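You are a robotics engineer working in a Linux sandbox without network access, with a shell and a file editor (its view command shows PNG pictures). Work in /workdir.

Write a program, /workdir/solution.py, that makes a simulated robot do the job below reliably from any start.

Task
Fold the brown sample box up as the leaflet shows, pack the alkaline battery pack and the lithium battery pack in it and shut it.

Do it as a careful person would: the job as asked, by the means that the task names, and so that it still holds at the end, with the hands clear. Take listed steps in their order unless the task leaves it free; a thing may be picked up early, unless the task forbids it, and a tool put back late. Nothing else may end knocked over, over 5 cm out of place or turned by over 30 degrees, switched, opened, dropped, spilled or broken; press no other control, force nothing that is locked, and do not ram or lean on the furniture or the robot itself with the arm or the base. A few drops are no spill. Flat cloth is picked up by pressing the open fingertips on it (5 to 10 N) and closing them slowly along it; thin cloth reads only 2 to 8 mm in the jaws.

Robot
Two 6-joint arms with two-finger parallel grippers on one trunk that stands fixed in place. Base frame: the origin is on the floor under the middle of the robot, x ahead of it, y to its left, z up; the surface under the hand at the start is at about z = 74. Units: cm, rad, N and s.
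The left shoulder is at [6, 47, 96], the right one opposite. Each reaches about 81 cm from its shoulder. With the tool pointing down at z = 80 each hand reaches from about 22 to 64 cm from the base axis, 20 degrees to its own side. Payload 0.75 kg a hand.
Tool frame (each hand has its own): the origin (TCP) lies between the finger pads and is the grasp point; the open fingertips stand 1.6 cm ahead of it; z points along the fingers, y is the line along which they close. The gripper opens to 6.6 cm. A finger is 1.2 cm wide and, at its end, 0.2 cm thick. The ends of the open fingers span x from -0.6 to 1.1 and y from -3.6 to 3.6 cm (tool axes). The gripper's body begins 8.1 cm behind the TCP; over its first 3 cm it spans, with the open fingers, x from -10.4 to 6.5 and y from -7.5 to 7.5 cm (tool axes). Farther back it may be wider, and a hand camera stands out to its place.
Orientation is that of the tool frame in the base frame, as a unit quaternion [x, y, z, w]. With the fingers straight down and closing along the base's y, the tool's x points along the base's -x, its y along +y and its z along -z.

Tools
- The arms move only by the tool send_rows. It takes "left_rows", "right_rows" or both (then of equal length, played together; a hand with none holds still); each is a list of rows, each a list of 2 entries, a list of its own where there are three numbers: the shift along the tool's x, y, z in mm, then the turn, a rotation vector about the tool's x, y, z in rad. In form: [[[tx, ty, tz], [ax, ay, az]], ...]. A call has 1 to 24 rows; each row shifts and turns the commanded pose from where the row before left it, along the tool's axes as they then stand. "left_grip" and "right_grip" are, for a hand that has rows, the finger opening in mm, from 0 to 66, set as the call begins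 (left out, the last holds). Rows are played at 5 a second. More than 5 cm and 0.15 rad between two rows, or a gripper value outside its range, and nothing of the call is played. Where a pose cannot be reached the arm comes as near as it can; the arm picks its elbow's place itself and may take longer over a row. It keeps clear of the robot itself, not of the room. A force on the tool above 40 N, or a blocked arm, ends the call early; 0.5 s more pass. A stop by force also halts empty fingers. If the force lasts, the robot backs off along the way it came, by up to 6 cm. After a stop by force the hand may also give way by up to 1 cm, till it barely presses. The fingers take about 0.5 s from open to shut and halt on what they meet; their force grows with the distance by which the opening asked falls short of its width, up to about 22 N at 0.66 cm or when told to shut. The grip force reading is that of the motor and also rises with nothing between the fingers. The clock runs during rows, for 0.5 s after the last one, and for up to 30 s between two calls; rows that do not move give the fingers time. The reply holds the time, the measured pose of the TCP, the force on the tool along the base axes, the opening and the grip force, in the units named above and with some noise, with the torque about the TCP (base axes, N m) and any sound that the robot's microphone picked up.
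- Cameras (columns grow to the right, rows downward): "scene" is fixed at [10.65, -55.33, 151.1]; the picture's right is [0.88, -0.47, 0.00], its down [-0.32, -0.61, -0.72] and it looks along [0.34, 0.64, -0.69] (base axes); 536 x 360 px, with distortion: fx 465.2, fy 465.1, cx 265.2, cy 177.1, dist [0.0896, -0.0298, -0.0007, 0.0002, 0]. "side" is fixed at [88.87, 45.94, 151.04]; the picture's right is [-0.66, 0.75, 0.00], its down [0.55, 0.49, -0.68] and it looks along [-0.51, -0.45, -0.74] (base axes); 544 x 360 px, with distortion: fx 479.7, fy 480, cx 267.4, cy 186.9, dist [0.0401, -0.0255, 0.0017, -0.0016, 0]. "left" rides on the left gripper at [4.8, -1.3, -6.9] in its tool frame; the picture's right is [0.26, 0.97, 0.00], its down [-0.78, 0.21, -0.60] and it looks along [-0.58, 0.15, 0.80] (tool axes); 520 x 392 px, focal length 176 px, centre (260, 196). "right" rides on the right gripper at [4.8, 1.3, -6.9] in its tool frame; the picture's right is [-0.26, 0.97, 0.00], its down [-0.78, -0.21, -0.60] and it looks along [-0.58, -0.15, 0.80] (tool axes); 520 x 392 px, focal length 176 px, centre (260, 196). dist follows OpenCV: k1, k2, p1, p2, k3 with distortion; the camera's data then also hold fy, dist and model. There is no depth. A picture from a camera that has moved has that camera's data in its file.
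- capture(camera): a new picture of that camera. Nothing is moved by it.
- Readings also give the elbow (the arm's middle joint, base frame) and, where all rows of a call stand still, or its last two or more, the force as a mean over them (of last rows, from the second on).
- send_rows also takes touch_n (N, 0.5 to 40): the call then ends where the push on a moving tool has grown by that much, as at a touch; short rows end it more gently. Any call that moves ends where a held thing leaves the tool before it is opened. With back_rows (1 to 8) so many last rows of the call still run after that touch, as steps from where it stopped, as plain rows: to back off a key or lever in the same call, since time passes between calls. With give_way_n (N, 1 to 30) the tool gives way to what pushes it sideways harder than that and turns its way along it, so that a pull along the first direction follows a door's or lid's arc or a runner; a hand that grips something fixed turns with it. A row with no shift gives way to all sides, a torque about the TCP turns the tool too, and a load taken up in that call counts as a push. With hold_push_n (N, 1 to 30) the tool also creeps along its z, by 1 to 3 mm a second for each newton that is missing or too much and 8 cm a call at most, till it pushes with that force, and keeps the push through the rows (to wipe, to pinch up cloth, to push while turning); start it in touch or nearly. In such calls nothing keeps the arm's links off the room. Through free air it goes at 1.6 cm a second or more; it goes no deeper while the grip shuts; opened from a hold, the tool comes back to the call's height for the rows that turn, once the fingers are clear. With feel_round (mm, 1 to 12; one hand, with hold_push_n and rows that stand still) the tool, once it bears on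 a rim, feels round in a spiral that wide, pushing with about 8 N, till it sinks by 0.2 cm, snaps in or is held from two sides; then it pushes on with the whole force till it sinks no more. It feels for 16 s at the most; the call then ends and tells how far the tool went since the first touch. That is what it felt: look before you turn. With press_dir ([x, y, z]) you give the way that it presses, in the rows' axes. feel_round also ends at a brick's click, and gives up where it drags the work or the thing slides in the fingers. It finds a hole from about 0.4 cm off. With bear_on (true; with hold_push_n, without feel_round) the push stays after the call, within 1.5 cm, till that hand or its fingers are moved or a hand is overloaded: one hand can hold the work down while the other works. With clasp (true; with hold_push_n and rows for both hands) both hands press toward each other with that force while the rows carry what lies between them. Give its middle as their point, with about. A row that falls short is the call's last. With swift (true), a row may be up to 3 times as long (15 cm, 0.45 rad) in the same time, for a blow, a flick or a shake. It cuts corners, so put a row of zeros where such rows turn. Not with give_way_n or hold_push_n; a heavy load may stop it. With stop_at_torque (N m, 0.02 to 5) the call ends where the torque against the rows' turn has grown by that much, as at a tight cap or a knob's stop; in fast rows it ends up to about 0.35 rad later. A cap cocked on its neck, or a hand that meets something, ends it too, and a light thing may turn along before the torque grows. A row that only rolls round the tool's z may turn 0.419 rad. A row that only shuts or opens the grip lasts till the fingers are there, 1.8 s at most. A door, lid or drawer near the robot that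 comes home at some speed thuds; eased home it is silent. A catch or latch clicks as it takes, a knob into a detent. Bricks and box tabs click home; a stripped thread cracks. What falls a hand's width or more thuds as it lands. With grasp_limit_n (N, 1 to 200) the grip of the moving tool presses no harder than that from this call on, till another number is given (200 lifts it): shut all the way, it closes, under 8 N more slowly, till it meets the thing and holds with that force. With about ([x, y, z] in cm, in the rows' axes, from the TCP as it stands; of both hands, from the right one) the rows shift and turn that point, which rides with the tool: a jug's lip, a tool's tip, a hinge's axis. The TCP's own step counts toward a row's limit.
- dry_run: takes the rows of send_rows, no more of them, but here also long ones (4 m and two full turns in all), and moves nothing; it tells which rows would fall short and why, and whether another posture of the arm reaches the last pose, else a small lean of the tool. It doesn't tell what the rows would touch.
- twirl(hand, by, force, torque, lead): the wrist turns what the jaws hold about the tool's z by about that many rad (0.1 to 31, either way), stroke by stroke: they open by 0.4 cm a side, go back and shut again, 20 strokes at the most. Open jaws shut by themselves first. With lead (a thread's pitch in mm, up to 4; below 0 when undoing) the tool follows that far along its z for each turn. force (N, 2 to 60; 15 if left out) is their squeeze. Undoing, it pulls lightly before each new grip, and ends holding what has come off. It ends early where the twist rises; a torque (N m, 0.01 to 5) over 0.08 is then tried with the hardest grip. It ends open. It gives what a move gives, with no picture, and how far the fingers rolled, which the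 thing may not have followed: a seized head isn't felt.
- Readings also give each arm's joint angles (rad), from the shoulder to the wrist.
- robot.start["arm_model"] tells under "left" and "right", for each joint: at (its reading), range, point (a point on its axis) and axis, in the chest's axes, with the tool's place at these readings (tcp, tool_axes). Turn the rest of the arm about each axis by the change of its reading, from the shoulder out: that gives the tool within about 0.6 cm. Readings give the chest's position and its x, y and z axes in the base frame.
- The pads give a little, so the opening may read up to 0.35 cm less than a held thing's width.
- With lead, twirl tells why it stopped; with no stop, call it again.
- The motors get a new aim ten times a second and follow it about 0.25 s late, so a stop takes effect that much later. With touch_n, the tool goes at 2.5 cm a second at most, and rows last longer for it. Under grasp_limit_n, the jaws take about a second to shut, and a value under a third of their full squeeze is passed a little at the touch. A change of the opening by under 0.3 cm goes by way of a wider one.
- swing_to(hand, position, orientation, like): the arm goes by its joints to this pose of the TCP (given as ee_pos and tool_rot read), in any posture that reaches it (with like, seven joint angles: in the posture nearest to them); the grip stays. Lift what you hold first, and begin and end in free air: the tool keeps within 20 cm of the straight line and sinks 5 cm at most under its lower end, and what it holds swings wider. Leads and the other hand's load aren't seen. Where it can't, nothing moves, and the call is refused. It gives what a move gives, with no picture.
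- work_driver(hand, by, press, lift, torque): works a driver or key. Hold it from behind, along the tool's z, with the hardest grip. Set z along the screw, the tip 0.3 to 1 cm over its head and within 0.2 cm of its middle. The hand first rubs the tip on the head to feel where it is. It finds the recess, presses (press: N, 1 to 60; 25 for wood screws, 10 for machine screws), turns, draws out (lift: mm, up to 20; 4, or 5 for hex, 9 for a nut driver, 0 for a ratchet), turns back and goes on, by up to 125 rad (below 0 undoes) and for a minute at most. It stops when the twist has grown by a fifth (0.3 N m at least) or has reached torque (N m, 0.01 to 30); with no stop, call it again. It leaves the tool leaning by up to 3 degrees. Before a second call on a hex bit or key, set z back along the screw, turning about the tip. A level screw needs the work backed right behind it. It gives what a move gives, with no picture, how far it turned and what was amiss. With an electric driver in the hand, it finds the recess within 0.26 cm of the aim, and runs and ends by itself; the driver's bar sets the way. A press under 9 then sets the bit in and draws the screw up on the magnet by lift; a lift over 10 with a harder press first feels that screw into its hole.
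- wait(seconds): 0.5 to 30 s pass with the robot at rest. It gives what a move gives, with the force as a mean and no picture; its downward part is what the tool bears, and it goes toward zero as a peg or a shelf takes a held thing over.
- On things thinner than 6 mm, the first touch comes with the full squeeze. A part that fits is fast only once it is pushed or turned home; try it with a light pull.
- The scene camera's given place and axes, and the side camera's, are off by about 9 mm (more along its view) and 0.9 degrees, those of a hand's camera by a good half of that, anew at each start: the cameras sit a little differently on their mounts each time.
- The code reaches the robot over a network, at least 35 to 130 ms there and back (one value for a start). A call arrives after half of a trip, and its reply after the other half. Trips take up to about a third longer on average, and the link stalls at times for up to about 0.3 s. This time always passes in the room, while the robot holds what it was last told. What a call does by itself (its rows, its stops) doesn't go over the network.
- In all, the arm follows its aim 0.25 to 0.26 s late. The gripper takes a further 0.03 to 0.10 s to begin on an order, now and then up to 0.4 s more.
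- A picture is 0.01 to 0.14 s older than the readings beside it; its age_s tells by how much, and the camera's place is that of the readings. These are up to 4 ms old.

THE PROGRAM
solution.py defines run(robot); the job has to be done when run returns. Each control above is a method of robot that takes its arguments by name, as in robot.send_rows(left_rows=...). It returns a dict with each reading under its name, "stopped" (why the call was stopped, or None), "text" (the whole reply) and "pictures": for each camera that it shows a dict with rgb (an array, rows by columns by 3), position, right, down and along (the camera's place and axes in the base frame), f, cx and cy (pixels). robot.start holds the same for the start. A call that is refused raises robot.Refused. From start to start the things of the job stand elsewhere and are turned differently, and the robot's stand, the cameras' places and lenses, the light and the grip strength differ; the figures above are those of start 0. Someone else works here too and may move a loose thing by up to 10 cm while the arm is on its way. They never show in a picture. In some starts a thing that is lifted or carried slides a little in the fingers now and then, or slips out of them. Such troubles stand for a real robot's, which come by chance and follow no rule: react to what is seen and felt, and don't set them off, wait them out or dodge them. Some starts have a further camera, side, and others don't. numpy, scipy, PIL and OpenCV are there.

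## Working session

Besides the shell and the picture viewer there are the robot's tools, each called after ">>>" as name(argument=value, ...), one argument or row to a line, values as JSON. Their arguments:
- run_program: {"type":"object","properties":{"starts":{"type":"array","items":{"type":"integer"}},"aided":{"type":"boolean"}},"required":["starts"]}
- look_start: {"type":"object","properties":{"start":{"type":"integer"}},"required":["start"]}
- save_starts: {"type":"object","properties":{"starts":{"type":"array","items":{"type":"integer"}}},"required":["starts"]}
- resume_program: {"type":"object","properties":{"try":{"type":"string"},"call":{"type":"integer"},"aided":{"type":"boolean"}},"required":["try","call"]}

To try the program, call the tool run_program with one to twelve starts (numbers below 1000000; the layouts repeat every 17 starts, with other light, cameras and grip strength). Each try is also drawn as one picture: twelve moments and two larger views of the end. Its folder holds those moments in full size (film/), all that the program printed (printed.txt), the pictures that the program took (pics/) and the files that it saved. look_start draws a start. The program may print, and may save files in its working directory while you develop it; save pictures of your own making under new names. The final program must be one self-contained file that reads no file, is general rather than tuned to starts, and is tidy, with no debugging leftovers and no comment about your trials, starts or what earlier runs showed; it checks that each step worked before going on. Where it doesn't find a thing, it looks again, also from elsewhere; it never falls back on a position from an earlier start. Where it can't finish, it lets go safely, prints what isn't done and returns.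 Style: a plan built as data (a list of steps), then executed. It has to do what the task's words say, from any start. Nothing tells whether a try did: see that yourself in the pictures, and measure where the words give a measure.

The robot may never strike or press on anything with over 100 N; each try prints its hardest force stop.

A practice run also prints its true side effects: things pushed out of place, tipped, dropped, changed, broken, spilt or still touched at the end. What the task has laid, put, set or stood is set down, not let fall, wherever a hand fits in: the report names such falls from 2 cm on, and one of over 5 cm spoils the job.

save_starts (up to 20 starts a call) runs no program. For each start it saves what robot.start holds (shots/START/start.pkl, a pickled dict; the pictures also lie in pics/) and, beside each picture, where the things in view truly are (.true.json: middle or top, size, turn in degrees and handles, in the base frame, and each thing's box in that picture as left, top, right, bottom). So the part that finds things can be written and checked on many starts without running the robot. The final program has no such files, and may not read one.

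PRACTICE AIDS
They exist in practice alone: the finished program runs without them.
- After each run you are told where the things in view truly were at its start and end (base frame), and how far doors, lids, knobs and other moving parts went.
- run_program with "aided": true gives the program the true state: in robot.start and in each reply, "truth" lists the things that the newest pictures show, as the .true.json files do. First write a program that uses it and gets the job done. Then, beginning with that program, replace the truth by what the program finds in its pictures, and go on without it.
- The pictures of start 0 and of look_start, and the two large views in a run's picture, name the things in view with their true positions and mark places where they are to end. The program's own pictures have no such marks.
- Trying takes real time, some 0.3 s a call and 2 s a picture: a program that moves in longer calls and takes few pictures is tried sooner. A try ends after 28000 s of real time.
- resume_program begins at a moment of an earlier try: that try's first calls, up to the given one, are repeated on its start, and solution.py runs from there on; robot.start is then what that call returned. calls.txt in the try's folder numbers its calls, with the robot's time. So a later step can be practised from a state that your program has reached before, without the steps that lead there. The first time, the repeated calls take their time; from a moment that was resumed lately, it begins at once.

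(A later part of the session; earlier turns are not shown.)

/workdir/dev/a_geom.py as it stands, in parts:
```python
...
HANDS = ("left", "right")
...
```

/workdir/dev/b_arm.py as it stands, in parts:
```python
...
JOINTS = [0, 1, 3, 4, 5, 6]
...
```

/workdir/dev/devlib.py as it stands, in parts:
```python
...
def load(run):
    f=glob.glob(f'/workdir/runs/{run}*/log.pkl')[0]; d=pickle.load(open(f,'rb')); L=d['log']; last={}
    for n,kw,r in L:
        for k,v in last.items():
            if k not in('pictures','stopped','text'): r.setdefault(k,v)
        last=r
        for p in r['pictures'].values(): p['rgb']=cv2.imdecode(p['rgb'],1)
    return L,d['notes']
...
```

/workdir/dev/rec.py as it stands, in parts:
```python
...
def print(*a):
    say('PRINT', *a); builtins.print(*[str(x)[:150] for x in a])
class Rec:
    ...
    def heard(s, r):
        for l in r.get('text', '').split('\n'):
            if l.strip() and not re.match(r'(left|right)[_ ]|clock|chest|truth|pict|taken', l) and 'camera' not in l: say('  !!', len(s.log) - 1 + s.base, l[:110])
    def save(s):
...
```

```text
fold the far wing in: the right hand cannot reach [ 44.  -18.9  84. ]
STOPPED 4 attempts were in vain ['fold the far wing in']

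start 32: the program ran to its end; ended at 1218 s after 613 calls; force stops 0; side effects: alkaline battery pack was let fall 5 cm into its place; lithium battery pack was let fall 2 cm into its place; picture: runs/050_start32/film.png
truly, at the start (base frame, cm): brown sample box middle [38.3, -17.6, 74.1], turned 148.0 degrees; alkaline battery pack middle [33.0, 15.2, 74.9], turned 9.0 degrees; brown sample box inside top [38.2, -17.7, 74.3], turned 148.0 degrees; lithium battery pack middle [49.3, 1.0, 74.9], turned 5.0 degrees; brown sample box right side middle [29.8, -12.3, 74.1], turned to 0.0 degrees (shut 90.0, open 0.0); brown sample box right back ear middle [24.8, -20.3, 74.1], turned to 0.0 degrees (shut 90.0, open 0.0); brown sample box back wall middle [33.2, -25.7, 74.1], turned to -0.0 degrees (shut 90.0, open 0.0); brown sample box right front ear middle [34.9, -4.1, 74.1], turned to 0.0 degrees (shut 90.0, open 0.0); brown sample box front wall middle [43.3, -9.5, 74.1], turned to -0.0 degrees (shut 90.0, open 0.0); brown sample box right lid wing middle [20.6, -28.7, 74.1], turned to 0.0 degrees (shut 90.0, open 0.0); brown sample box lid middle [28.4, -33.3, 74.1], turned to -0.0 degrees (shut 90.0, open 0.0); brown sample box left side middle [46.8, -22.9, 74.1], turned to 0.0 degrees (shut 90.0, open 0.0); brown sample box left back ear middle [41.7, -30.9, 74.1], turned to 0.0 degrees (shut 90.0, open 0.0); brown sample box wall top middle [44.5, -7.6, 74.1], turned to 0.0 degrees (shut 90.0, open 0.0); brown sample box inner wall middle [45.6, -5.8, 74.1], turned to 0.0 degrees (shut 90.0, open 0.0); brown sample box left lid wing middle [36.0, -38.3, 74.1], turned to 0.0 degrees (shut 90.0, open 0.0)
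truly, at the end (base frame, cm): brown sample box inside top [38.2, 2.3, 74.3], turned 178.0 degrees; brown sample box wall top middle [38.4, 9.8, 77.8], turned to 92.2 degrees (shut 90.0, open 0.0); brown sample box lid flap middle [38.4, 9.0, 76.7], turned to 85.3 degrees (shut 90.0, open 0.0); brown sample box front wall middle [38.4, 10.2, 76.0], turned to 89.2 degrees (shut 90.0, open 0.0); brown sample box inner wall middle [38.4, 9.5, 76.0], turned to 86.7 degrees (shut 90.0, open 0.0); brown sample box back wall middle [37.9, -5.3, 76.0], turned to 85.7 degrees (shut 90.0, open 0.0); brown sample box lid middle [38.2, 1.7, 78.0], turned to 93.3 degrees (shut 90.0, open 0.0); brown sample box left lid wing middle [45.9, 1.8, 76.6], turned to 88.5 degrees (shut 90.0, open 0.0); brown sample box right lid wing middle [30.4, 2.3, 76.6], turned to 88.5 degrees (shut 90.0, open 0.0); brown sample box left side middle [46.4, 2.2, 76.0], turned to 89.4 degrees (shut 90.0, open 0.0); brown sample box right side middle [30.1, 2.8, 76.0], turned to 91.0 degrees (shut 90.0, open 0.0); yellow t-shirt middle [56.5, 27.0, 75.1], its own corners (two of the hem, then the upper outer ends) [[68.5, 29.3, 75.3], [68.3, 22.8, 74.9], [59.7, 19.9, 74.9], [59.8, 34.2, 75.1]], the middle of its top edge [69.0, 27.2, 74.8], 28% lying open; box leaflet middle [63.7, -27.9, 87.3], turned -95.0 degrees
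truly, parts that move: brown sample box right side turns from 90 (shut) to 0 (open) degrees: 0 at the start, 0 to 158.4 on the way, 91 at the end; brown sample box right back ear turns from 90 (shut) to 0 (open) degrees: 0 at the start, -71.8 to 157.3 on the way, 89.2 at the end; brown sample box back wall turns from 90 (shut) to 0 (open) degrees: -0 at the start, -0.1 to 90.7 on the way, 85.7 at the end; brown sample box right front ear turns from 90 (shut) to 0 (open) degrees: 0 at the start, -71.8 to 160.1 on the way, 89.5 at the end; brown sample box front wall turns from 90 (shut) to 0 (open) degrees: -0 at the start, -0.1 to 91 on the way, 89.2 at the end; brown sample box right lid wing turns from 90 (shut) to 0 (open) degrees: 0 at the start, 0 to 151.8 on the way, 88.5 at the end; brown sample box lid turns from 90 (shut) to 0 (open) degrees: -0 at the start, -6.7 to 93.7 on the way, 93.3 at the end; brown sample box left side turns from 90 (shut) to 0 (open) degrees: 0 at the start, -0.1 to 146.6 on the way, 89.4 at the end
fold the near side up: a move was stopped: out of reach
fold the near side up: a move was stopped: out of reach
DONE #609 t1214 38.2 2.5 178 | F:89 T:92 I:87 B:86 L:93 P:85 s+:91 w+:88 e++:89 e+-:90 s-:89 w-:88 e-+:89 e--:89

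start 21: the program ran to its end; ended at 683 s after 333 calls; force stops 1, the hardest at 40 N; side effects: none; picture: runs/050_start21/film.png
truly, at the start (base frame, cm): brown sample box middle [44.8, -20.5, 74.1], turned 179.0 degrees; alkaline battery pack middle [38.7, 22.7, 74.9], turned -105.0 degrees; brown sample box inside top [44.8, -20.7, 74.3], turned 179.0 degrees; lithium battery pack middle [35.2, 10.5, 74.9], turned 166.0 degrees; brown sample box right side middle [34.8, -20.4, 74.1], turned to 0.0 degrees (shut 90.0, open 0.0); brown sample box right back ear middle [34.7, -29.8, 74.1], turned to 0.0 degrees (shut 90.0, open 0.0); brown sample box right front ear middle [34.9, -10.8, 74.1], turned to 0.0 degrees (shut 90.0, open 0.0); brown sample box back wall middle [44.7, -30.0, 74.1], turned to -0.0 degrees (shut 90.0, open 0.0); brown sample box front wall middle [44.9, -11.0, 74.1], turned to -0.0 degrees (shut 90.0, open 0.0); brown sample box wall top middle [44.9, -8.8, 74.1], turned to 0.0 degrees (shut 90.0, open 0.0); brown sample box inner wall middle [44.9, -6.6, 74.1], turned to 0.0 degrees (shut 90.0, open 0.0); brown sample box right lid wing middle [35.5, -39.2, 74.1], turned to 0.0 degrees (shut 90.0, open 0.0); brown sample box left side middle [54.8, -20.6, 74.1], turned to 0.0 degrees (shut 90.0, open 0.0); brown sample box lid middle [44.6, -39.0, 74.1], turned to -0.0 degrees (shut 90.0, open 0.0); brown sample box left back ear middle [54.6, -30.0, 74.1], turned to 0.0 degrees (shut 90.0, open 0.0); brown sample box left front ear middle [54.9, -11.0, 74.1], turned to 0.0 degrees (shut 90.0, open 0.0)
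truly, at the end (base frame, cm): brown sample box middle [38.2, -0.6, 74.1], turned 176.0 degrees; alkaline battery pack middle [34.2, 28.9, 74.9], turned 180.0 degrees; brown sample box inside top [38.1, -0.8, 74.3], turned 176.0 degrees; lithium battery pack middle [34.3, 36.7, 74.9], turned 179.0 degrees; brown sample box left back ear middle [43.8, -8.4, 76.2], turned to 89.7 degrees (shut 90.0, open 0.0); brown sample box right back ear middle [31.4, -7.7, 76.1], turned to 85.0 degrees (shut 90.0, open 0.0); brown sample box back wall middle [37.5, -10.1, 74.2], turned to 0.0 degrees (shut 90.0, open 0.0); brown sample box inner wall middle [39.2, 13.2, 74.2], turned to 0.2 degrees (shut 90.0, open 0.0); brown sample box wall top middle [39.0, 11.1, 74.2], turned to 0.2 degrees (shut 90.0, open 0.0); brown sample box front wall middle [38.8, 8.9, 74.2], turned to 0.0 degrees (shut 90.0, open 0.0); brown sample box left side middle [46.4, -1.2, 76.0], turned to 85.0 degrees (shut 90.0, open 0.0); brown sample box right side middle [29.9, 0.0, 76.0], turned to 85.3 degrees (shut 90.0, open 0.0); brown sample box left front ear middle [44.7, 6.2, 76.2], turned to 90.9 degrees (shut 90.0, open 0.0); brown sample box right front ear middle [32.7, 7.2, 76.2], turned to 87.0 degrees (shut 90.0, open 0.0); brown sample box lid middle [36.8, -19.1, 74.2], turned to -0.0 degrees (shut 90.0, open 0.0); brown sample box left lid wing middle [45.8, -20.0, 74.2], turned to 0.9 degrees (shut 90.0, open 0.0)
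truly, parts that move: brown sample box right side turns from 90 (shut) to 0 (open) degrees: 0 at the start, 0 to 147.4 on the way, 85.3 at the end; brown sample box right back ear turns from 90 (shut) to 0 (open) degrees: 0 at the start, -32 to 146.6 on the way, 85 at the end; brown sample box right front ear turns from 90 (shut) to 0 (open) degrees: 0 at the start, -32 to 152.4 on the way, 87 at the end; brown sample box back wall turns from 90 (shut) to 0 (open) degrees: -0 at the start, -0.1 to 14.6 on the way, 0 at the end; brown sample box front wall turns from 90 (shut) to 0 (open) degrees: -0 at the start, -0.3 to 12.5 on the way, 0 at the end; brown sample box wall top turns from 90 (shut) to 0 (open) degrees: 0 at the start, -0.1 to 7.4 on the way, 0.2 at the end; brown sample box inner wall turns from 90 (shut) to 0 (open) degrees: 0 at the start, -0.1 to 6.1 on the way, 0.2 at the end; brown sample box right lid wing turns from 90 (shut) to 0 (open) degrees: 0 at the start, 0 to 4.2 on the way, 0.9 at the end
draw the blank within reach: a move was stopped: stopped in row 4 (right hand): the force on the tool passed its limit at 40 N (the readings are from 
STOPPED 6 attempts were in vain ['fold the front wall up']

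start 25: the program ran to its end; ended at 1183 s after 601 calls; force stops 2, the hardest at 45 N; side effects: alkaline battery pack was let fall 3 cm into its place; picture: runs/050_start25/film.png
truly, at the start (base frame, cm): brown sample box middle [40.2, -19.1, 74.1], turned -177.0 degrees; alkaline battery pack middle [34.1, 10.8, 74.9], turned 12.0 degrees; brown sample box inside top [40.2, -19.2, 74.3], turned -177.0 degrees; lithium battery pack middle [58.9, 8.6, 74.9], turned -165.0 degrees; brown sample box right side middle [30.2, -19.6, 74.1], turned to 0.0 degrees (shut 90.0, open 0.0); brown sample box front wall middle [39.7, -9.5, 74.1], turned to -0.0 degrees (shut 90.0, open 0.0); brown sample box back wall middle [40.7, -28.6, 74.1], turned to -0.0 degrees (shut 90.0, open 0.0); brown sample box right front ear middle [29.7, -10.0, 74.1], turned to 0.0 degrees (shut 90.0, open 0.0); brown sample box wall top middle [39.5, -7.4, 74.1], turned to 0.0 degrees (shut 90.0, open 0.0); brown sample box right back ear middle [30.7, -29.0, 74.1], turned to 0.0 degrees (shut 90.0, open 0.0); brown sample box left side middle [50.2, -18.5, 74.1], turned to 0.0 degrees (shut 90.0, open 0.0); brown sample box inner wall middle [39.4, -5.2, 74.1], turned to 0.0 degrees (shut 90.0, open 0.0); brown sample box left front ear middle [49.6, -8.9, 74.1], turned to 0.0 degrees (shut 90.0, open 0.0); brown sample box left back ear middle [50.6, -28.0, 74.1], turned to 0.0 degrees (shut 90.0, open 0.0); brown sample box lid middle [41.1, -37.6, 74.1], turned to -0.0 degrees (shut 90.0, open 0.0); brown sample box right lid wing middle [32.1, -38.3, 74.1], turned to 0.0 degrees (shut 90.0, open 0.0)
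truly, at the end (base frame, cm): brown sample box inside top [38.2, 4.0, 74.3], turned -176.0 degrees; brown sample box wall top middle [37.7, 11.5, 77.8], turned to 90.4 degrees (shut 90.0, open 0.0); brown sample box back wall middle [38.7, -3.5, 76.0], turned to 89.7 degrees (shut 90.0, open 0.0); brown sample box front wall middle [37.7, 11.8, 76.0], turned to 89.2 degrees (shut 90.0, open 0.0); brown sample box inner wall middle [37.8, 11.1, 76.0], turned to 88.5 degrees (shut 90.0, open 0.0); brown sample box lid flap middle [37.8, 10.7, 75.7], turned to 87.3 degrees (shut 90.0, open 0.0); brown sample box lid middle [38.2, 3.6, 77.5], turned to 93.0 degrees (shut 90.0, open 0.0); brown sample box right lid wing middle [30.5, 3.3, 76.1], turned to 87.3 degrees (shut 90.0, open 0.0); brown sample box right side middle [30.1, 3.6, 76.0], turned to 89.2 degrees (shut 90.0, open 0.0); brown sample box left lid wing middle [46.0, 4.3, 76.1], turned to 87.8 degrees (shut 90.0, open 0.0); brown sample box left side middle [46.4, 4.7, 76.0], turned to 89.3 degrees (shut 90.0, open 0.0); box leaflet middle [69.9, -24.6, 87.3], turned -88.0 degrees; yellow t-shirt middle [61.5, 26.9, 75.1], its own corners (two of the hem, then the upper outer ends) [[73.5, 29.3, 75.3], [73.3, 22.8, 74.9], [64.7, 19.9, 74.9], [64.8, 34.2, 75.1]], the middle of its top edge [74.0, 27.2, 74.8], 27% lying open
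truly, parts that move: brown sample box right side turns from 90 (shut) to 0 (open) degrees: 0 at the start, 0 to 146.3 on the way, 89.2 at the end; brown sample box front wall turns from 90 (shut) to 0 (open) degrees: -0 at the start, -0.1 to 90.7 on the way, 89.2 at the end; brown sample box back wall turns from 90 (shut) to 0 (open) degrees: -0 at the start, -0.1 to 90.7 on the way, 89.7 at the end; brown sample box right front ear turns from 90 (shut) to 0 (open) degrees: 0 at the start, -27.9 to 151.6 on the way, 89.4 at the end; brown sample box wall top turns from 90 (shut) to 0 (open) degrees: 0 at the start, -0.2 to 98.3 on the way, 90.4 at the end; brown sample box right back ear turns from 90 (shut) to 0 (open) degrees: 0 at the start, -27.9 to 150.8 on the way, 89.4 at the end; brown sample box left side turns from 90 (shut) to 0 (open) degrees: 0 at the start, -0.6 to 156.6 on the way, 89.3 at the end; brown sample box inner wall turns from 90 (shut) to 0 (open) degrees: 0 at the start, 0 to 110.6 on the way, 88.5 at the end
draw the blank within reach: a move was stopped: stopped in row 12 (right hand): the force on the tool passed its limit at 40 N (the readings are from
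fold the far wing in: a move was stopped: out of reach
fold the far wing in: a move was stopped: stopped in row 8 (left hand): the force on the tool passed its limit at 45 N (the readings are from after th
DONE #597 t1180 38.2 4.1 -176 | F:89 T:90 I:88 B:90 L:93 P:87 s+:89 w+:87 e++:89 e+-:89 s-:89 w-:88 e-+:90 e--:89

start 24: the program ran to its end; ended at 1251 s after 699 calls; force stops 0; side effects: none; picture: runs/050_start24/film.png
truly, at the start (base frame, cm): brown sample box middle [43.5, -12.2, 74.1], turned 151.0 degrees; alkaline battery pack middle [50.0, 11.5, 74.9], turned 168.0 degrees; brown sample box inside top [43.4, -12.4, 74.3], turned 151.0 degrees; lithium battery pack middle [53.3, 21.8, 74.9], turned -24.0 degrees; brown sample box right side middle [34.7, -7.5, 74.1], turned to 0.0 degrees (shut 90.0, open 0.0); brown sample box right back ear middle [30.2, -15.8, 74.1], turned to 0.0 degrees (shut 90.0, open 0.0); brown sample box right front ear middle [39.3, 1.0, 74.1], turned to 0.0 degrees (shut 90.0, open 0.0); brown sample box back wall middle [38.9, -20.6, 74.1], turned to -0.0 degrees (shut 90.0, open 0.0); yellow t-shirt middle [61.5, 37.0, 75.1], its own corners (two of the hem, then the upper outer ends) [[73.5, 39.4, 75.3], [73.3, 32.8, 74.9], [64.7, 30.0, 74.9], [64.8, 44.2, 75.1]], the middle of its top edge [74.0, 37.2, 74.8], 27% lying open; brown sample box right lid wing middle [26.5, -24.4, 74.1], turned to 0.0 degrees (shut 90.0, open 0.0); brown sample box inner wall middle [50.1, -0.1, 74.1], turned to 0.0 degrees (shut 90.0, open 0.0); brown sample box wall top middle [49.1, -2.0, 74.1], turned to 0.0 degrees (shut 90.0, open 0.0); brown sample box front wall middle [48.0, -3.9, 74.1], turned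 to -0.0 degrees (shut 90.0, open 0.0); brown sample box lid middle [34.6, -28.5, 74.1], turned to -0.0 degrees (shut 90.0, open 0.0); brown sample box left side middle [52.3, -17.0, 74.1], turned to 0.0 degrees (shut 90.0, open 0.0); brown sample box left back ear middle [47.7, -25.3, 74.1], turned to 0.0 degrees (shut 90.0, open 0.0)
truly, at the end (base frame, cm): brown sample box middle [37.5, 3.9, 74.1], turned 179.0 degrees; brown sample box inside top [37.5, 3.7, 74.3], turned 179.0 degrees; brown sample box wall top middle [37.7, 11.3, 77.8], turned to 91.8 degrees (shut 90.0, open 0.0); brown sample box lid flap middle [37.6, 10.4, 78.1], turned to 86.9 degrees (shut 90.0, open 0.0); brown sample box front wall middle [37.7, 11.6, 76.0], turned to 89.1 degrees (shut 90.0, open 0.0); brown sample box lid middle [37.5, 3.0, 78.6], turned to 88.6 degrees (shut 90.0, open 0.0); brown sample box back wall middle [37.3, -3.9, 76.0], turned to 84.9 degrees (shut 90.0, open 0.0); brown sample box left lid wing middle [45.2, 3.3, 77.3], turned to 88.0 degrees (shut 90.0, open 0.0); brown sample box left side middle [45.7, 3.7, 76.0], turned to 89.2 degrees (shut 90.0, open 0.0); brown sample box right lid wing middle [29.8, 3.6, 77.3], turned to 89.0 degrees (shut 90.0, open 0.0); brown sample box right side middle [29.3, 4.1, 76.0], turned to 89.2 degrees (shut 90.0, open 0.0); box leaflet middle [68.7, -16.3, 87.3], turned -95.0 degrees; yellow t-shirt middle [61.5, 37.0, 75.1], its own corners (two of the hem, then the upper outer ends) [[73.5, 39.4, 75.3], [73.3, 32.8, 74.9], [64.7, 30.0, 74.9], [64.8, 44.2, 75.1]], the middle of its top edge [74.0, 37.2, 74.8], 27% lying open
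truly, parts that move: brown sample box right side turns from 90 (shut) to 0 (open) degrees: 0 at the start, 0 to 148.4 on the way, 89.2 at the end; brown sample box right back ear turns from 90 (shut) to 0 (open) degrees: 0 at the start, -36 to 153.4 on the way, 89 at the end; brown sample box right front ear turns from 90 (shut) to 0 (open) degrees: 0 at the start, -36.1 to 152.7 on the way, 89.4 at the end; brown sample box back wall turns from 90 (shut) to 0 (open) degrees: -0 at the start, -0.1 to 91 on the way, 84.9 at the end; brown sample box right lid wing turns from 90 (shut) to 0 (open) degrees: 0 at the start, 0 to 151.4 on the way, 89 at the end; brown sample box inner wall turns from 90 (shut) to 0 (open) degrees: 0 at the start, -0.2 to 109.3 on the way, 87.1 at the end; brown sample box wall top turns from 90 (shut) to 0 (open) degrees: 0 at the start, -0.1 to 98.5 on the way, 91.8 at the end; brown sample box front wall turns from 90 (shut) to 0 (open) degrees: -0 at the start, -0.1 to 90.7 on the way, 89.1 at the end
pack the alkaline battery pack: the red pack is not to be seen
pack the alkaline battery pack: the red pack is not to be seen
pack the alkaline battery pack: the red pack is not to be seen
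pack the alkaline battery pack: the red pack is not to be seen
pack the alkaline battery pack: the red pack is not to be seen
STOPPED 6 attempts were in vain ['pack the alkaline battery pack']

start 19: the program ran to its end; ended at 674 s after 333 calls; force stops 0; side effects: none; picture: runs/050_start19/film.png
truly, at the start (base frame, cm): brown sample box middle [42.9, -11.7, 74.1], turned 178.0 degrees; alkaline battery pack middle [36.4, 9.3, 74.9], turned -173.0 degrees; brown sample box inside top [42.9, -11.9, 74.3], turned 178.0 degrees; lithium battery pack middle [54.0, 10.8, 74.9], turned 22.0 degrees; brown sample box right back ear middle [32.5, -20.7, 74.1], turned to 0.0 degrees (shut 90.0, open 0.0); brown sample box right side middle [32.9, -11.3, 74.1], turned to 0.0 degrees (shut 90.0, open 0.0); brown sample box right front ear middle [33.3, -1.7, 74.1], turned to 0.0 degrees (shut 90.0, open 0.0); brown sample box inner wall middle [43.5, 2.1, 74.1], turned to 0.0 degrees (shut 90.0, open 0.0); brown sample box back wall middle [42.5, -21.2, 74.1], turned to -0.0 degrees (shut 90.0, open 0.0); brown sample box wall top middle [43.4, 0.0, 74.1], turned to 0.0 degrees (shut 90.0, open 0.0); brown sample box right lid wing middle [33.0, -30.1, 74.1], turned to 0.0 degrees (shut 90.0, open 0.0); brown sample box front wall middle [43.3, -2.2, 74.1], turned to -0.0 degrees (shut 90.0, open 0.0); brown sample box lid middle [42.1, -30.2, 74.1], turned to -0.0 degrees (shut 90.0, open 0.0); brown sample box left back ear middle [52.5, -21.6, 74.1], turned to 0.0 degrees (shut 90.0, open 0.0); brown sample box left side middle [52.9, -12.1, 74.1], turned to 0.0 degrees (shut 90.0, open 0.0); brown sample box left front ear middle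 [53.3, -2.6, 74.1], turned to 0.0 degrees (shut 90.0, open 0.0)
truly, at the end (base frame, cm): brown sample box middle [37.6, 0.4, 74.1], turned 178.0 degrees; alkaline battery pack middle [33.2, 37.4, 74.9], turned 180.0 degrees; brown sample box inside top [37.6, 0.2, 74.3], turned 178.0 degrees; lithium battery pack middle [33.3, 29.3, 74.9], turned 0.0 degrees; brown sample box right back ear middle [31.3, -6.8, 76.0], turned to 88.6 degrees (shut 90.0, open 0.0); brown sample box left back ear middle [43.6, -7.2, 76.2], turned to 88.9 degrees (shut 90.0, open 0.0); brown sample box back wall middle [37.3, -9.1, 74.2], turned to 1.5 degrees (shut 90.0, open 0.0); brown sample box inner wall middle [38.0, 14.2, 74.2], turned to 0.2 degrees (shut 90.0, open 0.0); brown sample box wall top middle [38.0, 12.1, 74.2], turned to 0.2 degrees (shut 90.0, open 0.0); brown sample box front wall middle [37.9, 9.9, 74.2], turned to -0.0 degrees (shut 90.0, open 0.0); brown sample box right side middle [29.4, 0.6, 76.0], turned to 88.3 degrees (shut 90.0, open 0.0); brown sample box left front ear middle [43.9, 7.6, 76.2], turned to 88.9 degrees (shut 90.0, open 0.0); brown sample box left side middle [45.9, 0.1, 76.0], turned to 85.0 degrees (shut 90.0, open 0.0); brown sample box right front ear middle [31.9, 7.9, 76.1], turned to 89.8 degrees (shut 90.0, open 0.0); brown sample box lid middle [37.0, -18.1, 74.2], turned to -1.6 degrees (shut 90.0, open 0.0); brown sample box right lid wing middle [28.0, -18.1, 74.3], turned to 0.9 degrees (shut 90.0, open 0.0)
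truly, parts that move: brown sample box right back ear turns from 90 (shut) to 0 (open) degrees: 0 at the start, -53.6 to 152.8 on the way, 88.6 at the end; brown sample box right side turns from 90 (shut) to 0 (open) degrees: 0 at the start, 0 to 152.9 on the way, 88.3 at the end; brown sample box right front ear turns from 90 (shut) to 0 (open) degrees: 0 at the start, -53.6 to 154.7 on the way, 89.8 at the end; brown sample box inner wall turns from 90 (shut) to 0 (open) degrees: 0 at the start, -0.1 to 0.6 on the way, 0.2 at the end; brown sample box back wall turns from 90 (shut) to 0 (open) degrees: -0 at the start, -0.1 to 16.3 on the way, 1.5 at the end; brown sample box wall top turns from 90 (shut) to 0 (open) degrees: 0 at the start, 0 to 0.6 on the way, 0.2 at the end; brown sample box right lid wing turns from 90 (shut) to 0 (open) degrees: 0 at the start, 0 to 4.5 on the way, 0.9 at the end; brown sample box front wall turns from 90 (shut) to 0 (open) degrees: -0 at the start, -0.1 to 7.7 on the way, -0 at the end
STOPPED 6 attempts were in vain ['fold the front wall up']
```

```bash
cd /workdir/runs; for d in 050*; do echo "== $d $(grep -c BAD $d/log.txt) bad $(grep -c UNSEEN $d/log.txt) unseen; retries: $(grep '^STEP' $d/log.txt | awk '{print $2}' | uniq -c | awk '$1>1{printf "%s×%s ",$2,$1}')"; grep 'PRINT\|Error' $d/log.txt | cut -c1-170 | tail -5; done
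```

```text
== 050_start17 4 bad 0 unseen; retries: 0×2 1×2 12×2 15×2 16×8 
PRINT STOPPED 8 attempts were in vain ['fold the back wall up with the lid']
== 050_start19 0 bad 1 unseen; retries: 0×2 2×2 12×6 
PRINT STOPPED 6 attempts were in vain ['fold the front wall up']
== 050_start21 0 bad 0 unseen; retries: 0×2 1×3 12×6 
PRINT draw the blank within reach: a move was stopped: stopped in row 4 (right hand): the force on the tool passed its limit at 40 N (the readings are from after the stop
PRINT STOPPED 6 attempts were in vain ['fold the front wall up']
== 050_start22 0 bad 0 unseen; retries: 0×2 1×2 2×5 
PRINT lift the near side off the table: a move was stopped: out of reach
PRINT lift the near side off the table: a move was stopped: out of reach
PRINT lift the near side off the table: a move was stopped: out of reach
PRINT lift the near side off the table: a move was stopped: out of reach
PRINT STOPPED 5 attempts were in vain ['lift the near side off the table']
== 050_start24 7 bad 5 unseen; retries: 0×2 1×2 12×5 16×2 20×5 
PRINT pack the alkaline battery pack: the red pack is not to be seen
PRINT pack the alkaline battery pack: the red pack is not to be seen
PRINT pack the alkaline battery pack: the red pack is not to be seen
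PRINT pack the alkaline battery pack: the red pack is not to be seen
PRINT STOPPED 6 attempts were in vain ['pack the alkaline battery pack']
== 050_start25 5 bad 2 unseen; retries: 0×2 1×2 2×2 12×2 15×2 16×2 18×3 
PRINT draw the blank within reach: a move was stopped: stopped in row 12 (right hand): the force on the tool passed its limit at 40 N (the readings are from after the sto
PRINT fold the far wing in: a move was stopped: out of reach
PRINT fold the far wing in: a move was stopped: stopped in row 8 (left hand): the force on the tool passed its limit at 45 N (the readings are from after the stop); the c
PRINT DONE #597 t1180 38.2 4.1 -176 | F:89 T:90 I:88 B:90 L:93 P:87 s+:89 w+:87 e++:89 e+-:89 s-:89 w-:88 e-+:90 e--:89
== 050_start27 0 bad 0 unseen; retries: 0×2 12×2 15×4 
PRINT roll the inner wall over the ears till its tabs click: a move was stopped: stopped in row 1 (left hand): the force on the tool passed its limit at 46 N (the reading
PRINT roll the inner wall over the ears till its tabs click: a move was stopped: stopped in row 10 (left hand): the force on the tool passed its limit at 40 N (the readin
PRINT roll the inner wall over the ears till its tabs click: a move was stopped: stopped in row 9 (left hand): the force on the tool passed its limit at 40 N (the reading
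PRINT STOPPED 4 attempts were in vain ['roll the inner wall over the ears till its tabs click']
== 050_start28 4 bad 2 unseen; retries: 0×2 1×2 2×2 12×3 16×2 18×4 
PRINT fold the far wing in: a move was stopped: out of reach
PRINT fold the far wing in: a move was stopped: stopped in row 3 (left hand): the force on the tool passed its limit at 40 N (the readings are from after the stop); the c
PRINT fold the far wing in: a move was stopped: out of reach
PRINT fold the far wing in: the right hand cannot reach [ 44.  -18.9  84. ]
PRINT STOPPED 4 attempts were in vain ['fold the far wing in']
== 050_start32 6 bad 1 unseen; retries: 0×2 1×2 2×2 5×3 12×3 16×2 22×2 
PRINT fold the near side up: a move was stopped: out of reach
PRINT fold the near side up: a move was stopped: out of reach
PRINT DONE #609 t1214 38.2 2.5 178 | F:89 T:92 I:87 B:86 L:93 P:85 s+:91 w+:88 e++:89 e+-:90 s-:89 w-:88 e-+:89 e--:89
== 050_start33 0 bad 1 unseen; retries: 0×2 1×3 2×2 3×2 5×4 
PRINT fold the near side up: a move was stopped: out of reach
PRINT fold the near side up: a move was stopped: out of reach
PRINT fold the near side up: a move was stopped: out of reach
PRINT fold the near side up: a move was stopped: out of reach
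PRINT STOPPED 4 attempts were in vain ['fold the near side up']
```

```bash
cd /workdir/runs; grep -h '!!' 050*/log.txt | grep -v 'joints allow' | sed -E 's/^ *!! [0-9]+ //; s/[0-9]+/N/g' | cut -c1-90 | sort | uniq -c | sort -rn | head; python3 - <<'E'
import pickle,glob,re
for f in sorted(glob.glob('/workdir/runs/050*/log.pkl')):
    L=pickle.load(open(f,'rb'))['log']; k=0
    for i,(n,kw,r) in enumerate(L):
        t=r.get('text','')
        if 'out of reach' in t and k<2:
            k+=1; print(f[-10:-8],i,[l[:260] for l in t.split('\n') if 'out of reach' in l][0], [r[h+'_ee_pos'] for h in('left','right')])
E
grep -n -B3 -A12 'STEP 1 ' 050_start22/log.txt | cut -c1-130 | head -36
```

```text
    716 stops so far: N, the hardest at N N
      5 stopped in row N (left hand): the force on the tool passed its limit at N N (the readings 
      5 heard: click, click
      3 stopped in row N (right hand): the force on the tool passed its limit at N N (the readings
      2 stopped in row N (left hand): the held thing left the tool; the commanded pose is now the 
22 95 left hand out of reach, approached as far as the arm can: row 10 (row 10: the arm would meet the robot's body; short by 0.4 cm and 0.017 rad) [[25.59, -2.25, 75.88], [35.43, -18.28, 85.49]]
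22 108 left hand out of reach, approached as far as the arm can: row 1 (row 1: the arm would meet the robot's body; short by 0.5 cm and 0.0 rad) [[24.44, 0.54, 76.91], [39.61, -16.87, 96.54]]
25 456 right hand out of reach, approached as far as the arm can: row 2 (row 2: the arm can't take that pose from this posture; short by 1.7 cm and 0.087 rad) [[38.12, 3.41, 76.09], [44.31, -14.37, 84.77]]
28 406 right hand out of reach, approached as far as the arm can: row 1 (row 1: the arm can't take that pose from this posture; short by 0.4 cm and 0.035 rad) [[36.23, 1.39, 75.33], [42.35, -15.77, 84.98]]
28 447 right hand out of reach, approached as far as the arm can: row 20 (row 20: the arm can't take that pose from this posture; short by 2.1 cm and 0.07 rad) [[37.02, 0.44, 75.32], [43.28, -16.78, 85.33]]
32 158 left hand out of reach, approached as far as the arm can: row 3 (row 3: the arm would meet the robot's body; short by 0.8 cm and 0.017 rad) [[26.47, 3.06, 78.51], [37.88, -2.49, 76.01]]
32 178 left hand out of reach, approached as far as the arm can: row 3 (row 3: the arm would meet the robot's body; short by 0.8 cm and 0.017 rad) [[26.42, 1.93, 78.74], [38.1, -2.89, 76.0]]
33 127 left hand out of reach, approached as far as the arm can: row 4 (row 4: the arm would meet the robot's body; short by 0.8 cm and 0.017 rad) [[26.12, 1.94, 75.97], [47.18, 1.32, 77.17]]
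33 188 left hand out of reach, approached as far as the arm can: row 4 (row 4: the arm would meet the robot's body; short by 0.4 cm and 0.017 rad) [[26.63, 4.03, 77.13], [39.42, -2.44, 76.85]]
24-  l 0.1 53.2 1.0 e 0.1 -0.1 0.2 F -5 1 3 #36 t54 33.8 -14.9 1 | 
25-  l 0.1 53.2 0.7 e 0.1 -0.0 0.4 F 3 -2 8 #37 t54 33.8 -14.9 1 | 
26-   see blue 33.3 38.8 75.0 -179 tilt 3 w 6.60 ([32.7, 38.9, 74.9], 0.0, 0) #40
27:STEP 1 draw the blank within reach attempt 0 #40 t58 33.8 -14.9 1 | 
28-   look 0.5 -0.1 -0.2 err[] #42 t61 33.8 -14.9 1 | 
29-   look 0.1 0.0 -0.0 err[] #45 t68 33.8 -14.9 1 | 
30-  JUMP  [33.8, -14.9, 74.1] [34.6, -10.4, 74.2] #47
31-  !! 47 stops so far: 1, the hardest at 40 N
32-  !! 47 stopped in row 5 (right hand): the force on the tool passed its limit at 40 N (the readings are from after the
33-PRINT draw the blank within reach: a move was stopped: stopped in row 5 (right hand): the force on the tool passed its limit at
34-  !! 48 stops so far: 1, the hardest at 40 N
35-  !! 49 stops so far: 1, the hardest at 40 N
36-  !! 50 stops so far: 1, the hardest at 40 N
37-  !! 51 stops so far: 1, the hardest at 40 N
38-  !! 52 stops so far: 1, the hardest at 40 N
39-  !! 53 stops so far: 1, the hardest at 40 N
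40-  !! 54 stops so far: 1, the hardest at 40 N
41-  !! 55 stops so far: 1, the hardest at 40 N
42-   look 0.3 0.1 0.3 err[] #59 t96 34.7 -10.8 2 | 
43:STEP 1 draw the blank within reach attempt 1 #59 t96 34.7 -10.8 2 | 
44-  !! 60 stops so far: 1, the hardest at 40 N
45-  !! 61 stops so far: 1, the hardest at 40 N
46-   look 0.7 -0.0 0.3 err[] #62 t108 34.7 -10.8 2 | 
47-  !! 63 stops so far: 1, the hardest at 40 N
48-  !! 64 stops so far: 1, the hardest at 40 N
49-   look 0.5 0.0 0.2 err[] #65 t116 34.7 -10.8 2 | 
50-  !! 66 stops so far: 1, the hardest at 40 N
51-  JUMP  [34.7, -10.8, 74.1] [35.2, -3.2, 74.2] #67
52-  !! 67 stops so far: 1, the hardest at 40 N
53-  !! 68 stops so far: 1, the hardest at 40 N
54-   look 0.5 0.1 0.1 err[] #69 t124 35.2 -3.2 2 | 
55-   look 0.6 -0.0 0.1 err[] #70 t124 35.2 -3.2 2 | 
```

```bash
cd /workdir/dev; sed -i "s/clock|chest|truth|pict|taken/clock|chest|truth|pict|taken|stops so/; s/(left|right)\[_ \]|/(left|right)(_| joint| elbow)|/" rec.py
cat > st.sh <<'E'
#!/bin/bash
# st.sh RUN_START step [maxlines]: the log of one step
awk -v s=$2 '/^STEP/{on=($2==s)} on' /workdir/runs/$1*/log.txt | grep -v 'stops so far\|joints allow' | sed -E 's/ e[+-][+-]:-?[0-9]+//g; s/ t[0-9]+ / /' | cut -c1-${W:-130} | head -${3:-40}
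E
chmod +x st.sh
cat > fr.py <<'E'
# fr.py RUN from to : forces, joints per call
from devlib import *
d=pickle.load(open(glob.glob(f'/workdir/runs/{sys.argv[1]}*/log.pkl')[0],'rb')); L=d['log']
for i in range(int(sys.argv[2]),int(sys.argv[3])+1):
    n,kw,r=L[i]
    if n=='capture': continue
    print(i,n[:4],len(kw.get('left_rows',kw.get('right_rows',[]))),*[f"{h[0]} {np.array(r[h+'_ee_pos']).round(1)} F{np.array(r[h+'_ft_force']).round(0)} q{np.degrees(np.array(r[h+'_joint angles'])[JOINTS]).round().astype(int)}" for h in HANDS if h+'_rows' in kw])
E
python3 fr.py 050_start22 46 47; python3 fr.py 050_start21 44 47; ./st.sh 050_start25 1 8; ./st.sh 050_start19 12 24
```

```text
46 send 10 l [33.7  5.  76.2] F[-2.  3. 16.] q[57 46 77 -1 59 -1] r [ 33.8 -25.   75.9] F[-4. -5. 24.] q[ 38  26 119   1  35   0]
47 send 8 l [34.1  9.6 76.5] F[-7. 10.  3.] q[53 40 88  0 54 -1] r [ 34.7 -20.4  75.9] F[6. 8. 1.] q[ 43  30 111   0  39  -1]
44 send 13 l [39.4 -9.9 85. ] F[-8. 13.  1.] q[59 46 68  4 27  3]
46 send 14 r [ 39.7 -39.7  83.7] F[2. 1. 4.] q[ 11  14 118   2  50   3]
STEP 1 draw the blank within reach attempt 0 #58 40.2 -19.1 -177 | 
   look 0.6 0.8 0.2 err[] #60 40.2 -19.1 -177 | 
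   look 0.4 0.6 0.7 err[] #62 40.2 -19.1 -177 | 
  JUMP  [40.2, -19.1, 74.1] [38.5, -4.6, 74.2] #64
  !! 64 stopped in row 12 (right hand): the force on the tool passed its limit at 40 N (the readings are from after th
PRINT draw the blank within reach: a move was stopped: stopped in row 12 (right hand): the force on the tool passed its limit at 4
   look UNSEEN 2.0 -13.5 -0.3 err[] #75 38.6 -5.0 -176 | 
STEP 1 draw the blank within reach attempt 1 #75 38.6 -5.0 -176 | 
STEP 12 fold the front wall up attempt 0 #248 37.6 0.5 -179 | s+:88 s-:85
   look 0.3 0.1 -0.2 err[T:5] #251 37.6 0.6 -179 | s+:88 s-:85
  r -0.0 4.0 0.6 e 0.0 -0.0 -0.2 F 0 -1 18 #252 37.6 0.6 -179 | s+:88 s-:85
   look 0.2 0.1 -0.2 err[I:-4] #255 37.6 0.6 -179 | s+:88 s-:85
  l 0.0 -14.0 0.4 e 0.2 -0.1 0.1 F 4 -7 14 #256 37.6 0.6 -179 | s+:88 s-:85
  l 0.0 -13.2 0.4 e -0.2 0.8 0.2 F 7 -16 13 #257 37.6 -0.2 -180 | s+:88 s-:85
  l 0.0 -10.4 6.3 e 0.1 1.0 0.4 F 5 -5 -3 #259 37.6 -0.5 -179 | s+:88 s-:85
  l 0.0 -14.5 6.4 e -0.4 0.0 0.1 F -0 2 -6 #261 37.5 -0.6 -179 | s+:88 s-:85
   check 0.2 0.1 0.1 err[I:-6] #264 37.5 -0.6 -179 | s+:88 s-:85
STEP 12 fold the front wall up attempt 1 #264 37.5 -0.6 -179 | s+:88 s-:85
   look -0.0 0.2 -0.1 err[I:-5] #267 37.5 -0.7 -179 | s+:88 s-:85
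  l 0.0 -14.0 0.4 e 0.2 -0.2 0.1 F -1 -1 17 #268 37.5 -0.7 -179 | s+:88 s-:85
  l 0.0 -13.2 0.4 e -0.1 1.0 0.2 F 9 -13 3 #269 37.0 -1.7 -179 | s+:88 s-:85
  l 0.0 -10.4 6.3 e 0.1 1.0 0.6 F 7 -9 1 #271 37.0 -1.7 -179 | s+:88 s-:85
  l 0.0 -14.5 6.4 e -0.3 -0.2 0.1 F 1 -0 -7 #273 37.0 -1.7 -179 | s+:88 s-:85
   check 0.3 0.2 0.1 err[I:-4] #276 37.0 -1.7 -179 | s+:88 s-:85
STEP 12 fold the front wall up attempt 2 #276 37.0 -1.7 -179 | s+:88 s-:85
  r 0.1 -0.5 0.5 e -0.2 0.3 0.1 F 2 4 20 #277 37.2 1.4 -179 | s+:88 s-:85
   look 0.2 0.2 -0.2 err[I:-4] #280 37.2 1.4 -179 | s+:88 s-:85
  l -0.0 -14.0 0.4 e -0.0 0.1 0.1 F 6 -7 12 #281 37.2 1.4 -179 | s+:88 s-:85
  l -0.0 -13.2 0.4 e -0.0 1.1 0.2 F 7 -16 4 #282 36.9 0.5 -180 | s+:88 s-:85
  l 0.0 -10.4 6.3 e 0.1 1.0 0.4 F 1 -2 -5 #284 37.0 0.4 -180 | s+:88 s-:85
  l -0.0 -14.5 6.4 e -0.2 -0.0 -0.0 F 1 -1 -7 #286 37.0 0.4 -180 | s+:88 s-:85
   check 0.2 0.2 0.7 err[e+-:4] #289 37.0 0.4 -180 | s+:88 s-:85
```

```bash
cd /workdir/dev; W=100 ./st.sh 050_start32 20 200 | grep -v look | tail -5; W=100 ./st.sh 050_start25 20 200 | grep -v look| tail -5; python3 - <<'E'
import pickle,glob
L=pickle.load(open('/workdir/runs/050_start32/log.pkl','rb'))['log']; print([l for l in L[158][2]['text'].split('\n') if not l.startswith(('left_','right_','truth','chest'))][:3])
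E
W=110 ./st.sh 050_start27 15 17
```

```text
   carry red 34.5 0.7 80.5 -92 tilt 1 w 4.95 ([35.1, 0.9, 80.7], -92.0, 2) #507
  l 3.2 0.3 5.3 e -0.0 0.5 0.8 F 8 -14 -0 #509 38.2 1.1 179 | F:89 T:92 I:87 B:25 P:68 s+:91 w+:89 s
   carry red 34.4 0.5 80.5 -92 tilt 1 w 4.95 ([35.1, 0.7, 80.8], -92.0, 2) #510
  l 3.2 0.7 4.9 e -0.1 0.1 0.6 F -0 2 2 #511 38.2 1.1 179 | F:89 T:92 I:87 B:25 P:68 s+:91 w+:89 s-:
   see red 34.5 0.5 75.3 -92 tilt 2 w 6.56 ([35.2, 0.6, 75.2], -91.0, 0) #514
  l 3.2 0.1 5.6 e -0.2 0.2 0.3 F 8 -16 -1 #530 38.0 3.4 -176 | F:89 T:90 I:88 B:25 P:62 s+:89 w+:87 
   carry red 35.5 3.3 80.2 -86 tilt 0 w 4.95 ([35.0, 2.8, 80.3], -86.0, 1) #531
  l 3.0 0.2 4.7 e -0.0 0.0 0.2 F -0 3 2 #532 38.0 3.4 -176 | F:89 T:90 I:88 B:25 P:62 s+:89 w+:87 s-
  l 3.0 0.2 3.5 e -0.1 0.1 0.3 F 7 -11 0 #533 38.0 3.4 -176 | F:89 T:90 I:88 B:25 P:62 s+:89 w+:87 s
   see red 35.5 3.3 75.3 -87 tilt 1 w 6.60 ([35.1, 2.7, 75.2], -87.0, 0) #536
['clock: 297.7', "left hand out of reach, approached as far as the arm can: row 3 (row 3: the arm would meet the robot's body; short by 0.8 cm and 0.017 rad)", "left joints allow a turn about the tool's z of: [0.175, -2.618]"]
STEP 15 roll the inner wall over the ears till its tabs click attempt 0 #288 37.5 1.6 176 | F:51 T:50 s+:89 s-
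   look 0.6 0.3 0.2 err[e++:4] #291 37.5 1.6 176 | F:51 T:50 s+:89 s-:85
  l 0.0 -7.8 3.9 e -0.0 0.5 0.4 F 7 -6 6 #292 37.5 1.7 176 | F:75 T:71 I:3 s+:89 s-:85
  l 0.0 -7.1 3.8 e -0.1 0.4 0.3 F 7 -9 6 #293 37.5 1.7 176 | F:86 T:64 I:3 s+:89 s-:85
  l 0.0 -6.8 3.6 e -0.0 0.2 -0.1 F 6 -6 5 #294 37.5 1.7 176 | F:88 T:85 I:6 s+:89 s-:88
  l 0.0 -6.6 2.9 e -0.1 -0.1 -0.1 F 6 -8 10 #295 37.5 1.7 176 | F:91 T:99 I:15 s+:90 s-:91
  l 0.0 -6.5 1.9 e 0.4 0.3 -0.7 F 8 -7 6 #296 37.5 1.8 176 | F:91 T:98 I:41 s+:90 s-:91
  l 0.0 -6.5 1.2 e 0.3 -0.1 -0.2 F 13 -9 13 #297 37.6 1.8 176 | F:91 T:98 I:54 s+:90 s-:91
  l -0.0 -6.8 1.0 e 0.3 0.1 0.1 F -4 8 3 #298 37.6 1.8 176 | F:88 T:92 I:66 s+:90 s-:89
  l 0.0 -7.6 1.0 e 0.2 0.5 0.1 F -5 10 -0 #299 37.6 1.8 176 | F:88 T:76 I:93 s+:89 s-:88
  l 0.0 -7.3 0.9 e 0.2 0.2 0.3 F 11 -9 20 #300 37.6 1.8 176 | F:88 T:75 I:94 s+:89 s-:88
  l -0.0 -6.8 1.0 e 0.4 -0.2 -0.6 F 8 -9 7 #302 37.6 1.9 176 | F:88 T:75 I:95 s+:89 s-:87
  l 0.0 -7.6 1.0 e 0.4 0.1 -0.7 F -10 15 -6 #303 37.6 1.9 176 | F:90 T:71 I:109 s+:89 s-:88
  l 0.0 -7.3 0.9 e 0.4 -0.1 -0.4 F 8 -5 -2 #304 37.6 1.9 176 | F:90 T:71 I:109 s+:89 s-:88
  l -0.0 -6.8 1.0 e 0.1 -0.3 -0.1 F 10 -13 1 #306 37.7 1.9 176 | F:90 T:70 I:108 s+:89 s-:88
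  l 0.0 -7.6 1.0 e 0.0 0.2 -0.2 F -10 12 -1 #307 37.8 1.9 176 | F:90 T:69 I:111 s+:89 s-:88
  l 0.0 -7.3 0.9 e -0.0 -0.1 -0.0 F 7 -9 17 #308 37.7 1.9 176 | F:90 T:70 I:111 s+:89 s-:88
```

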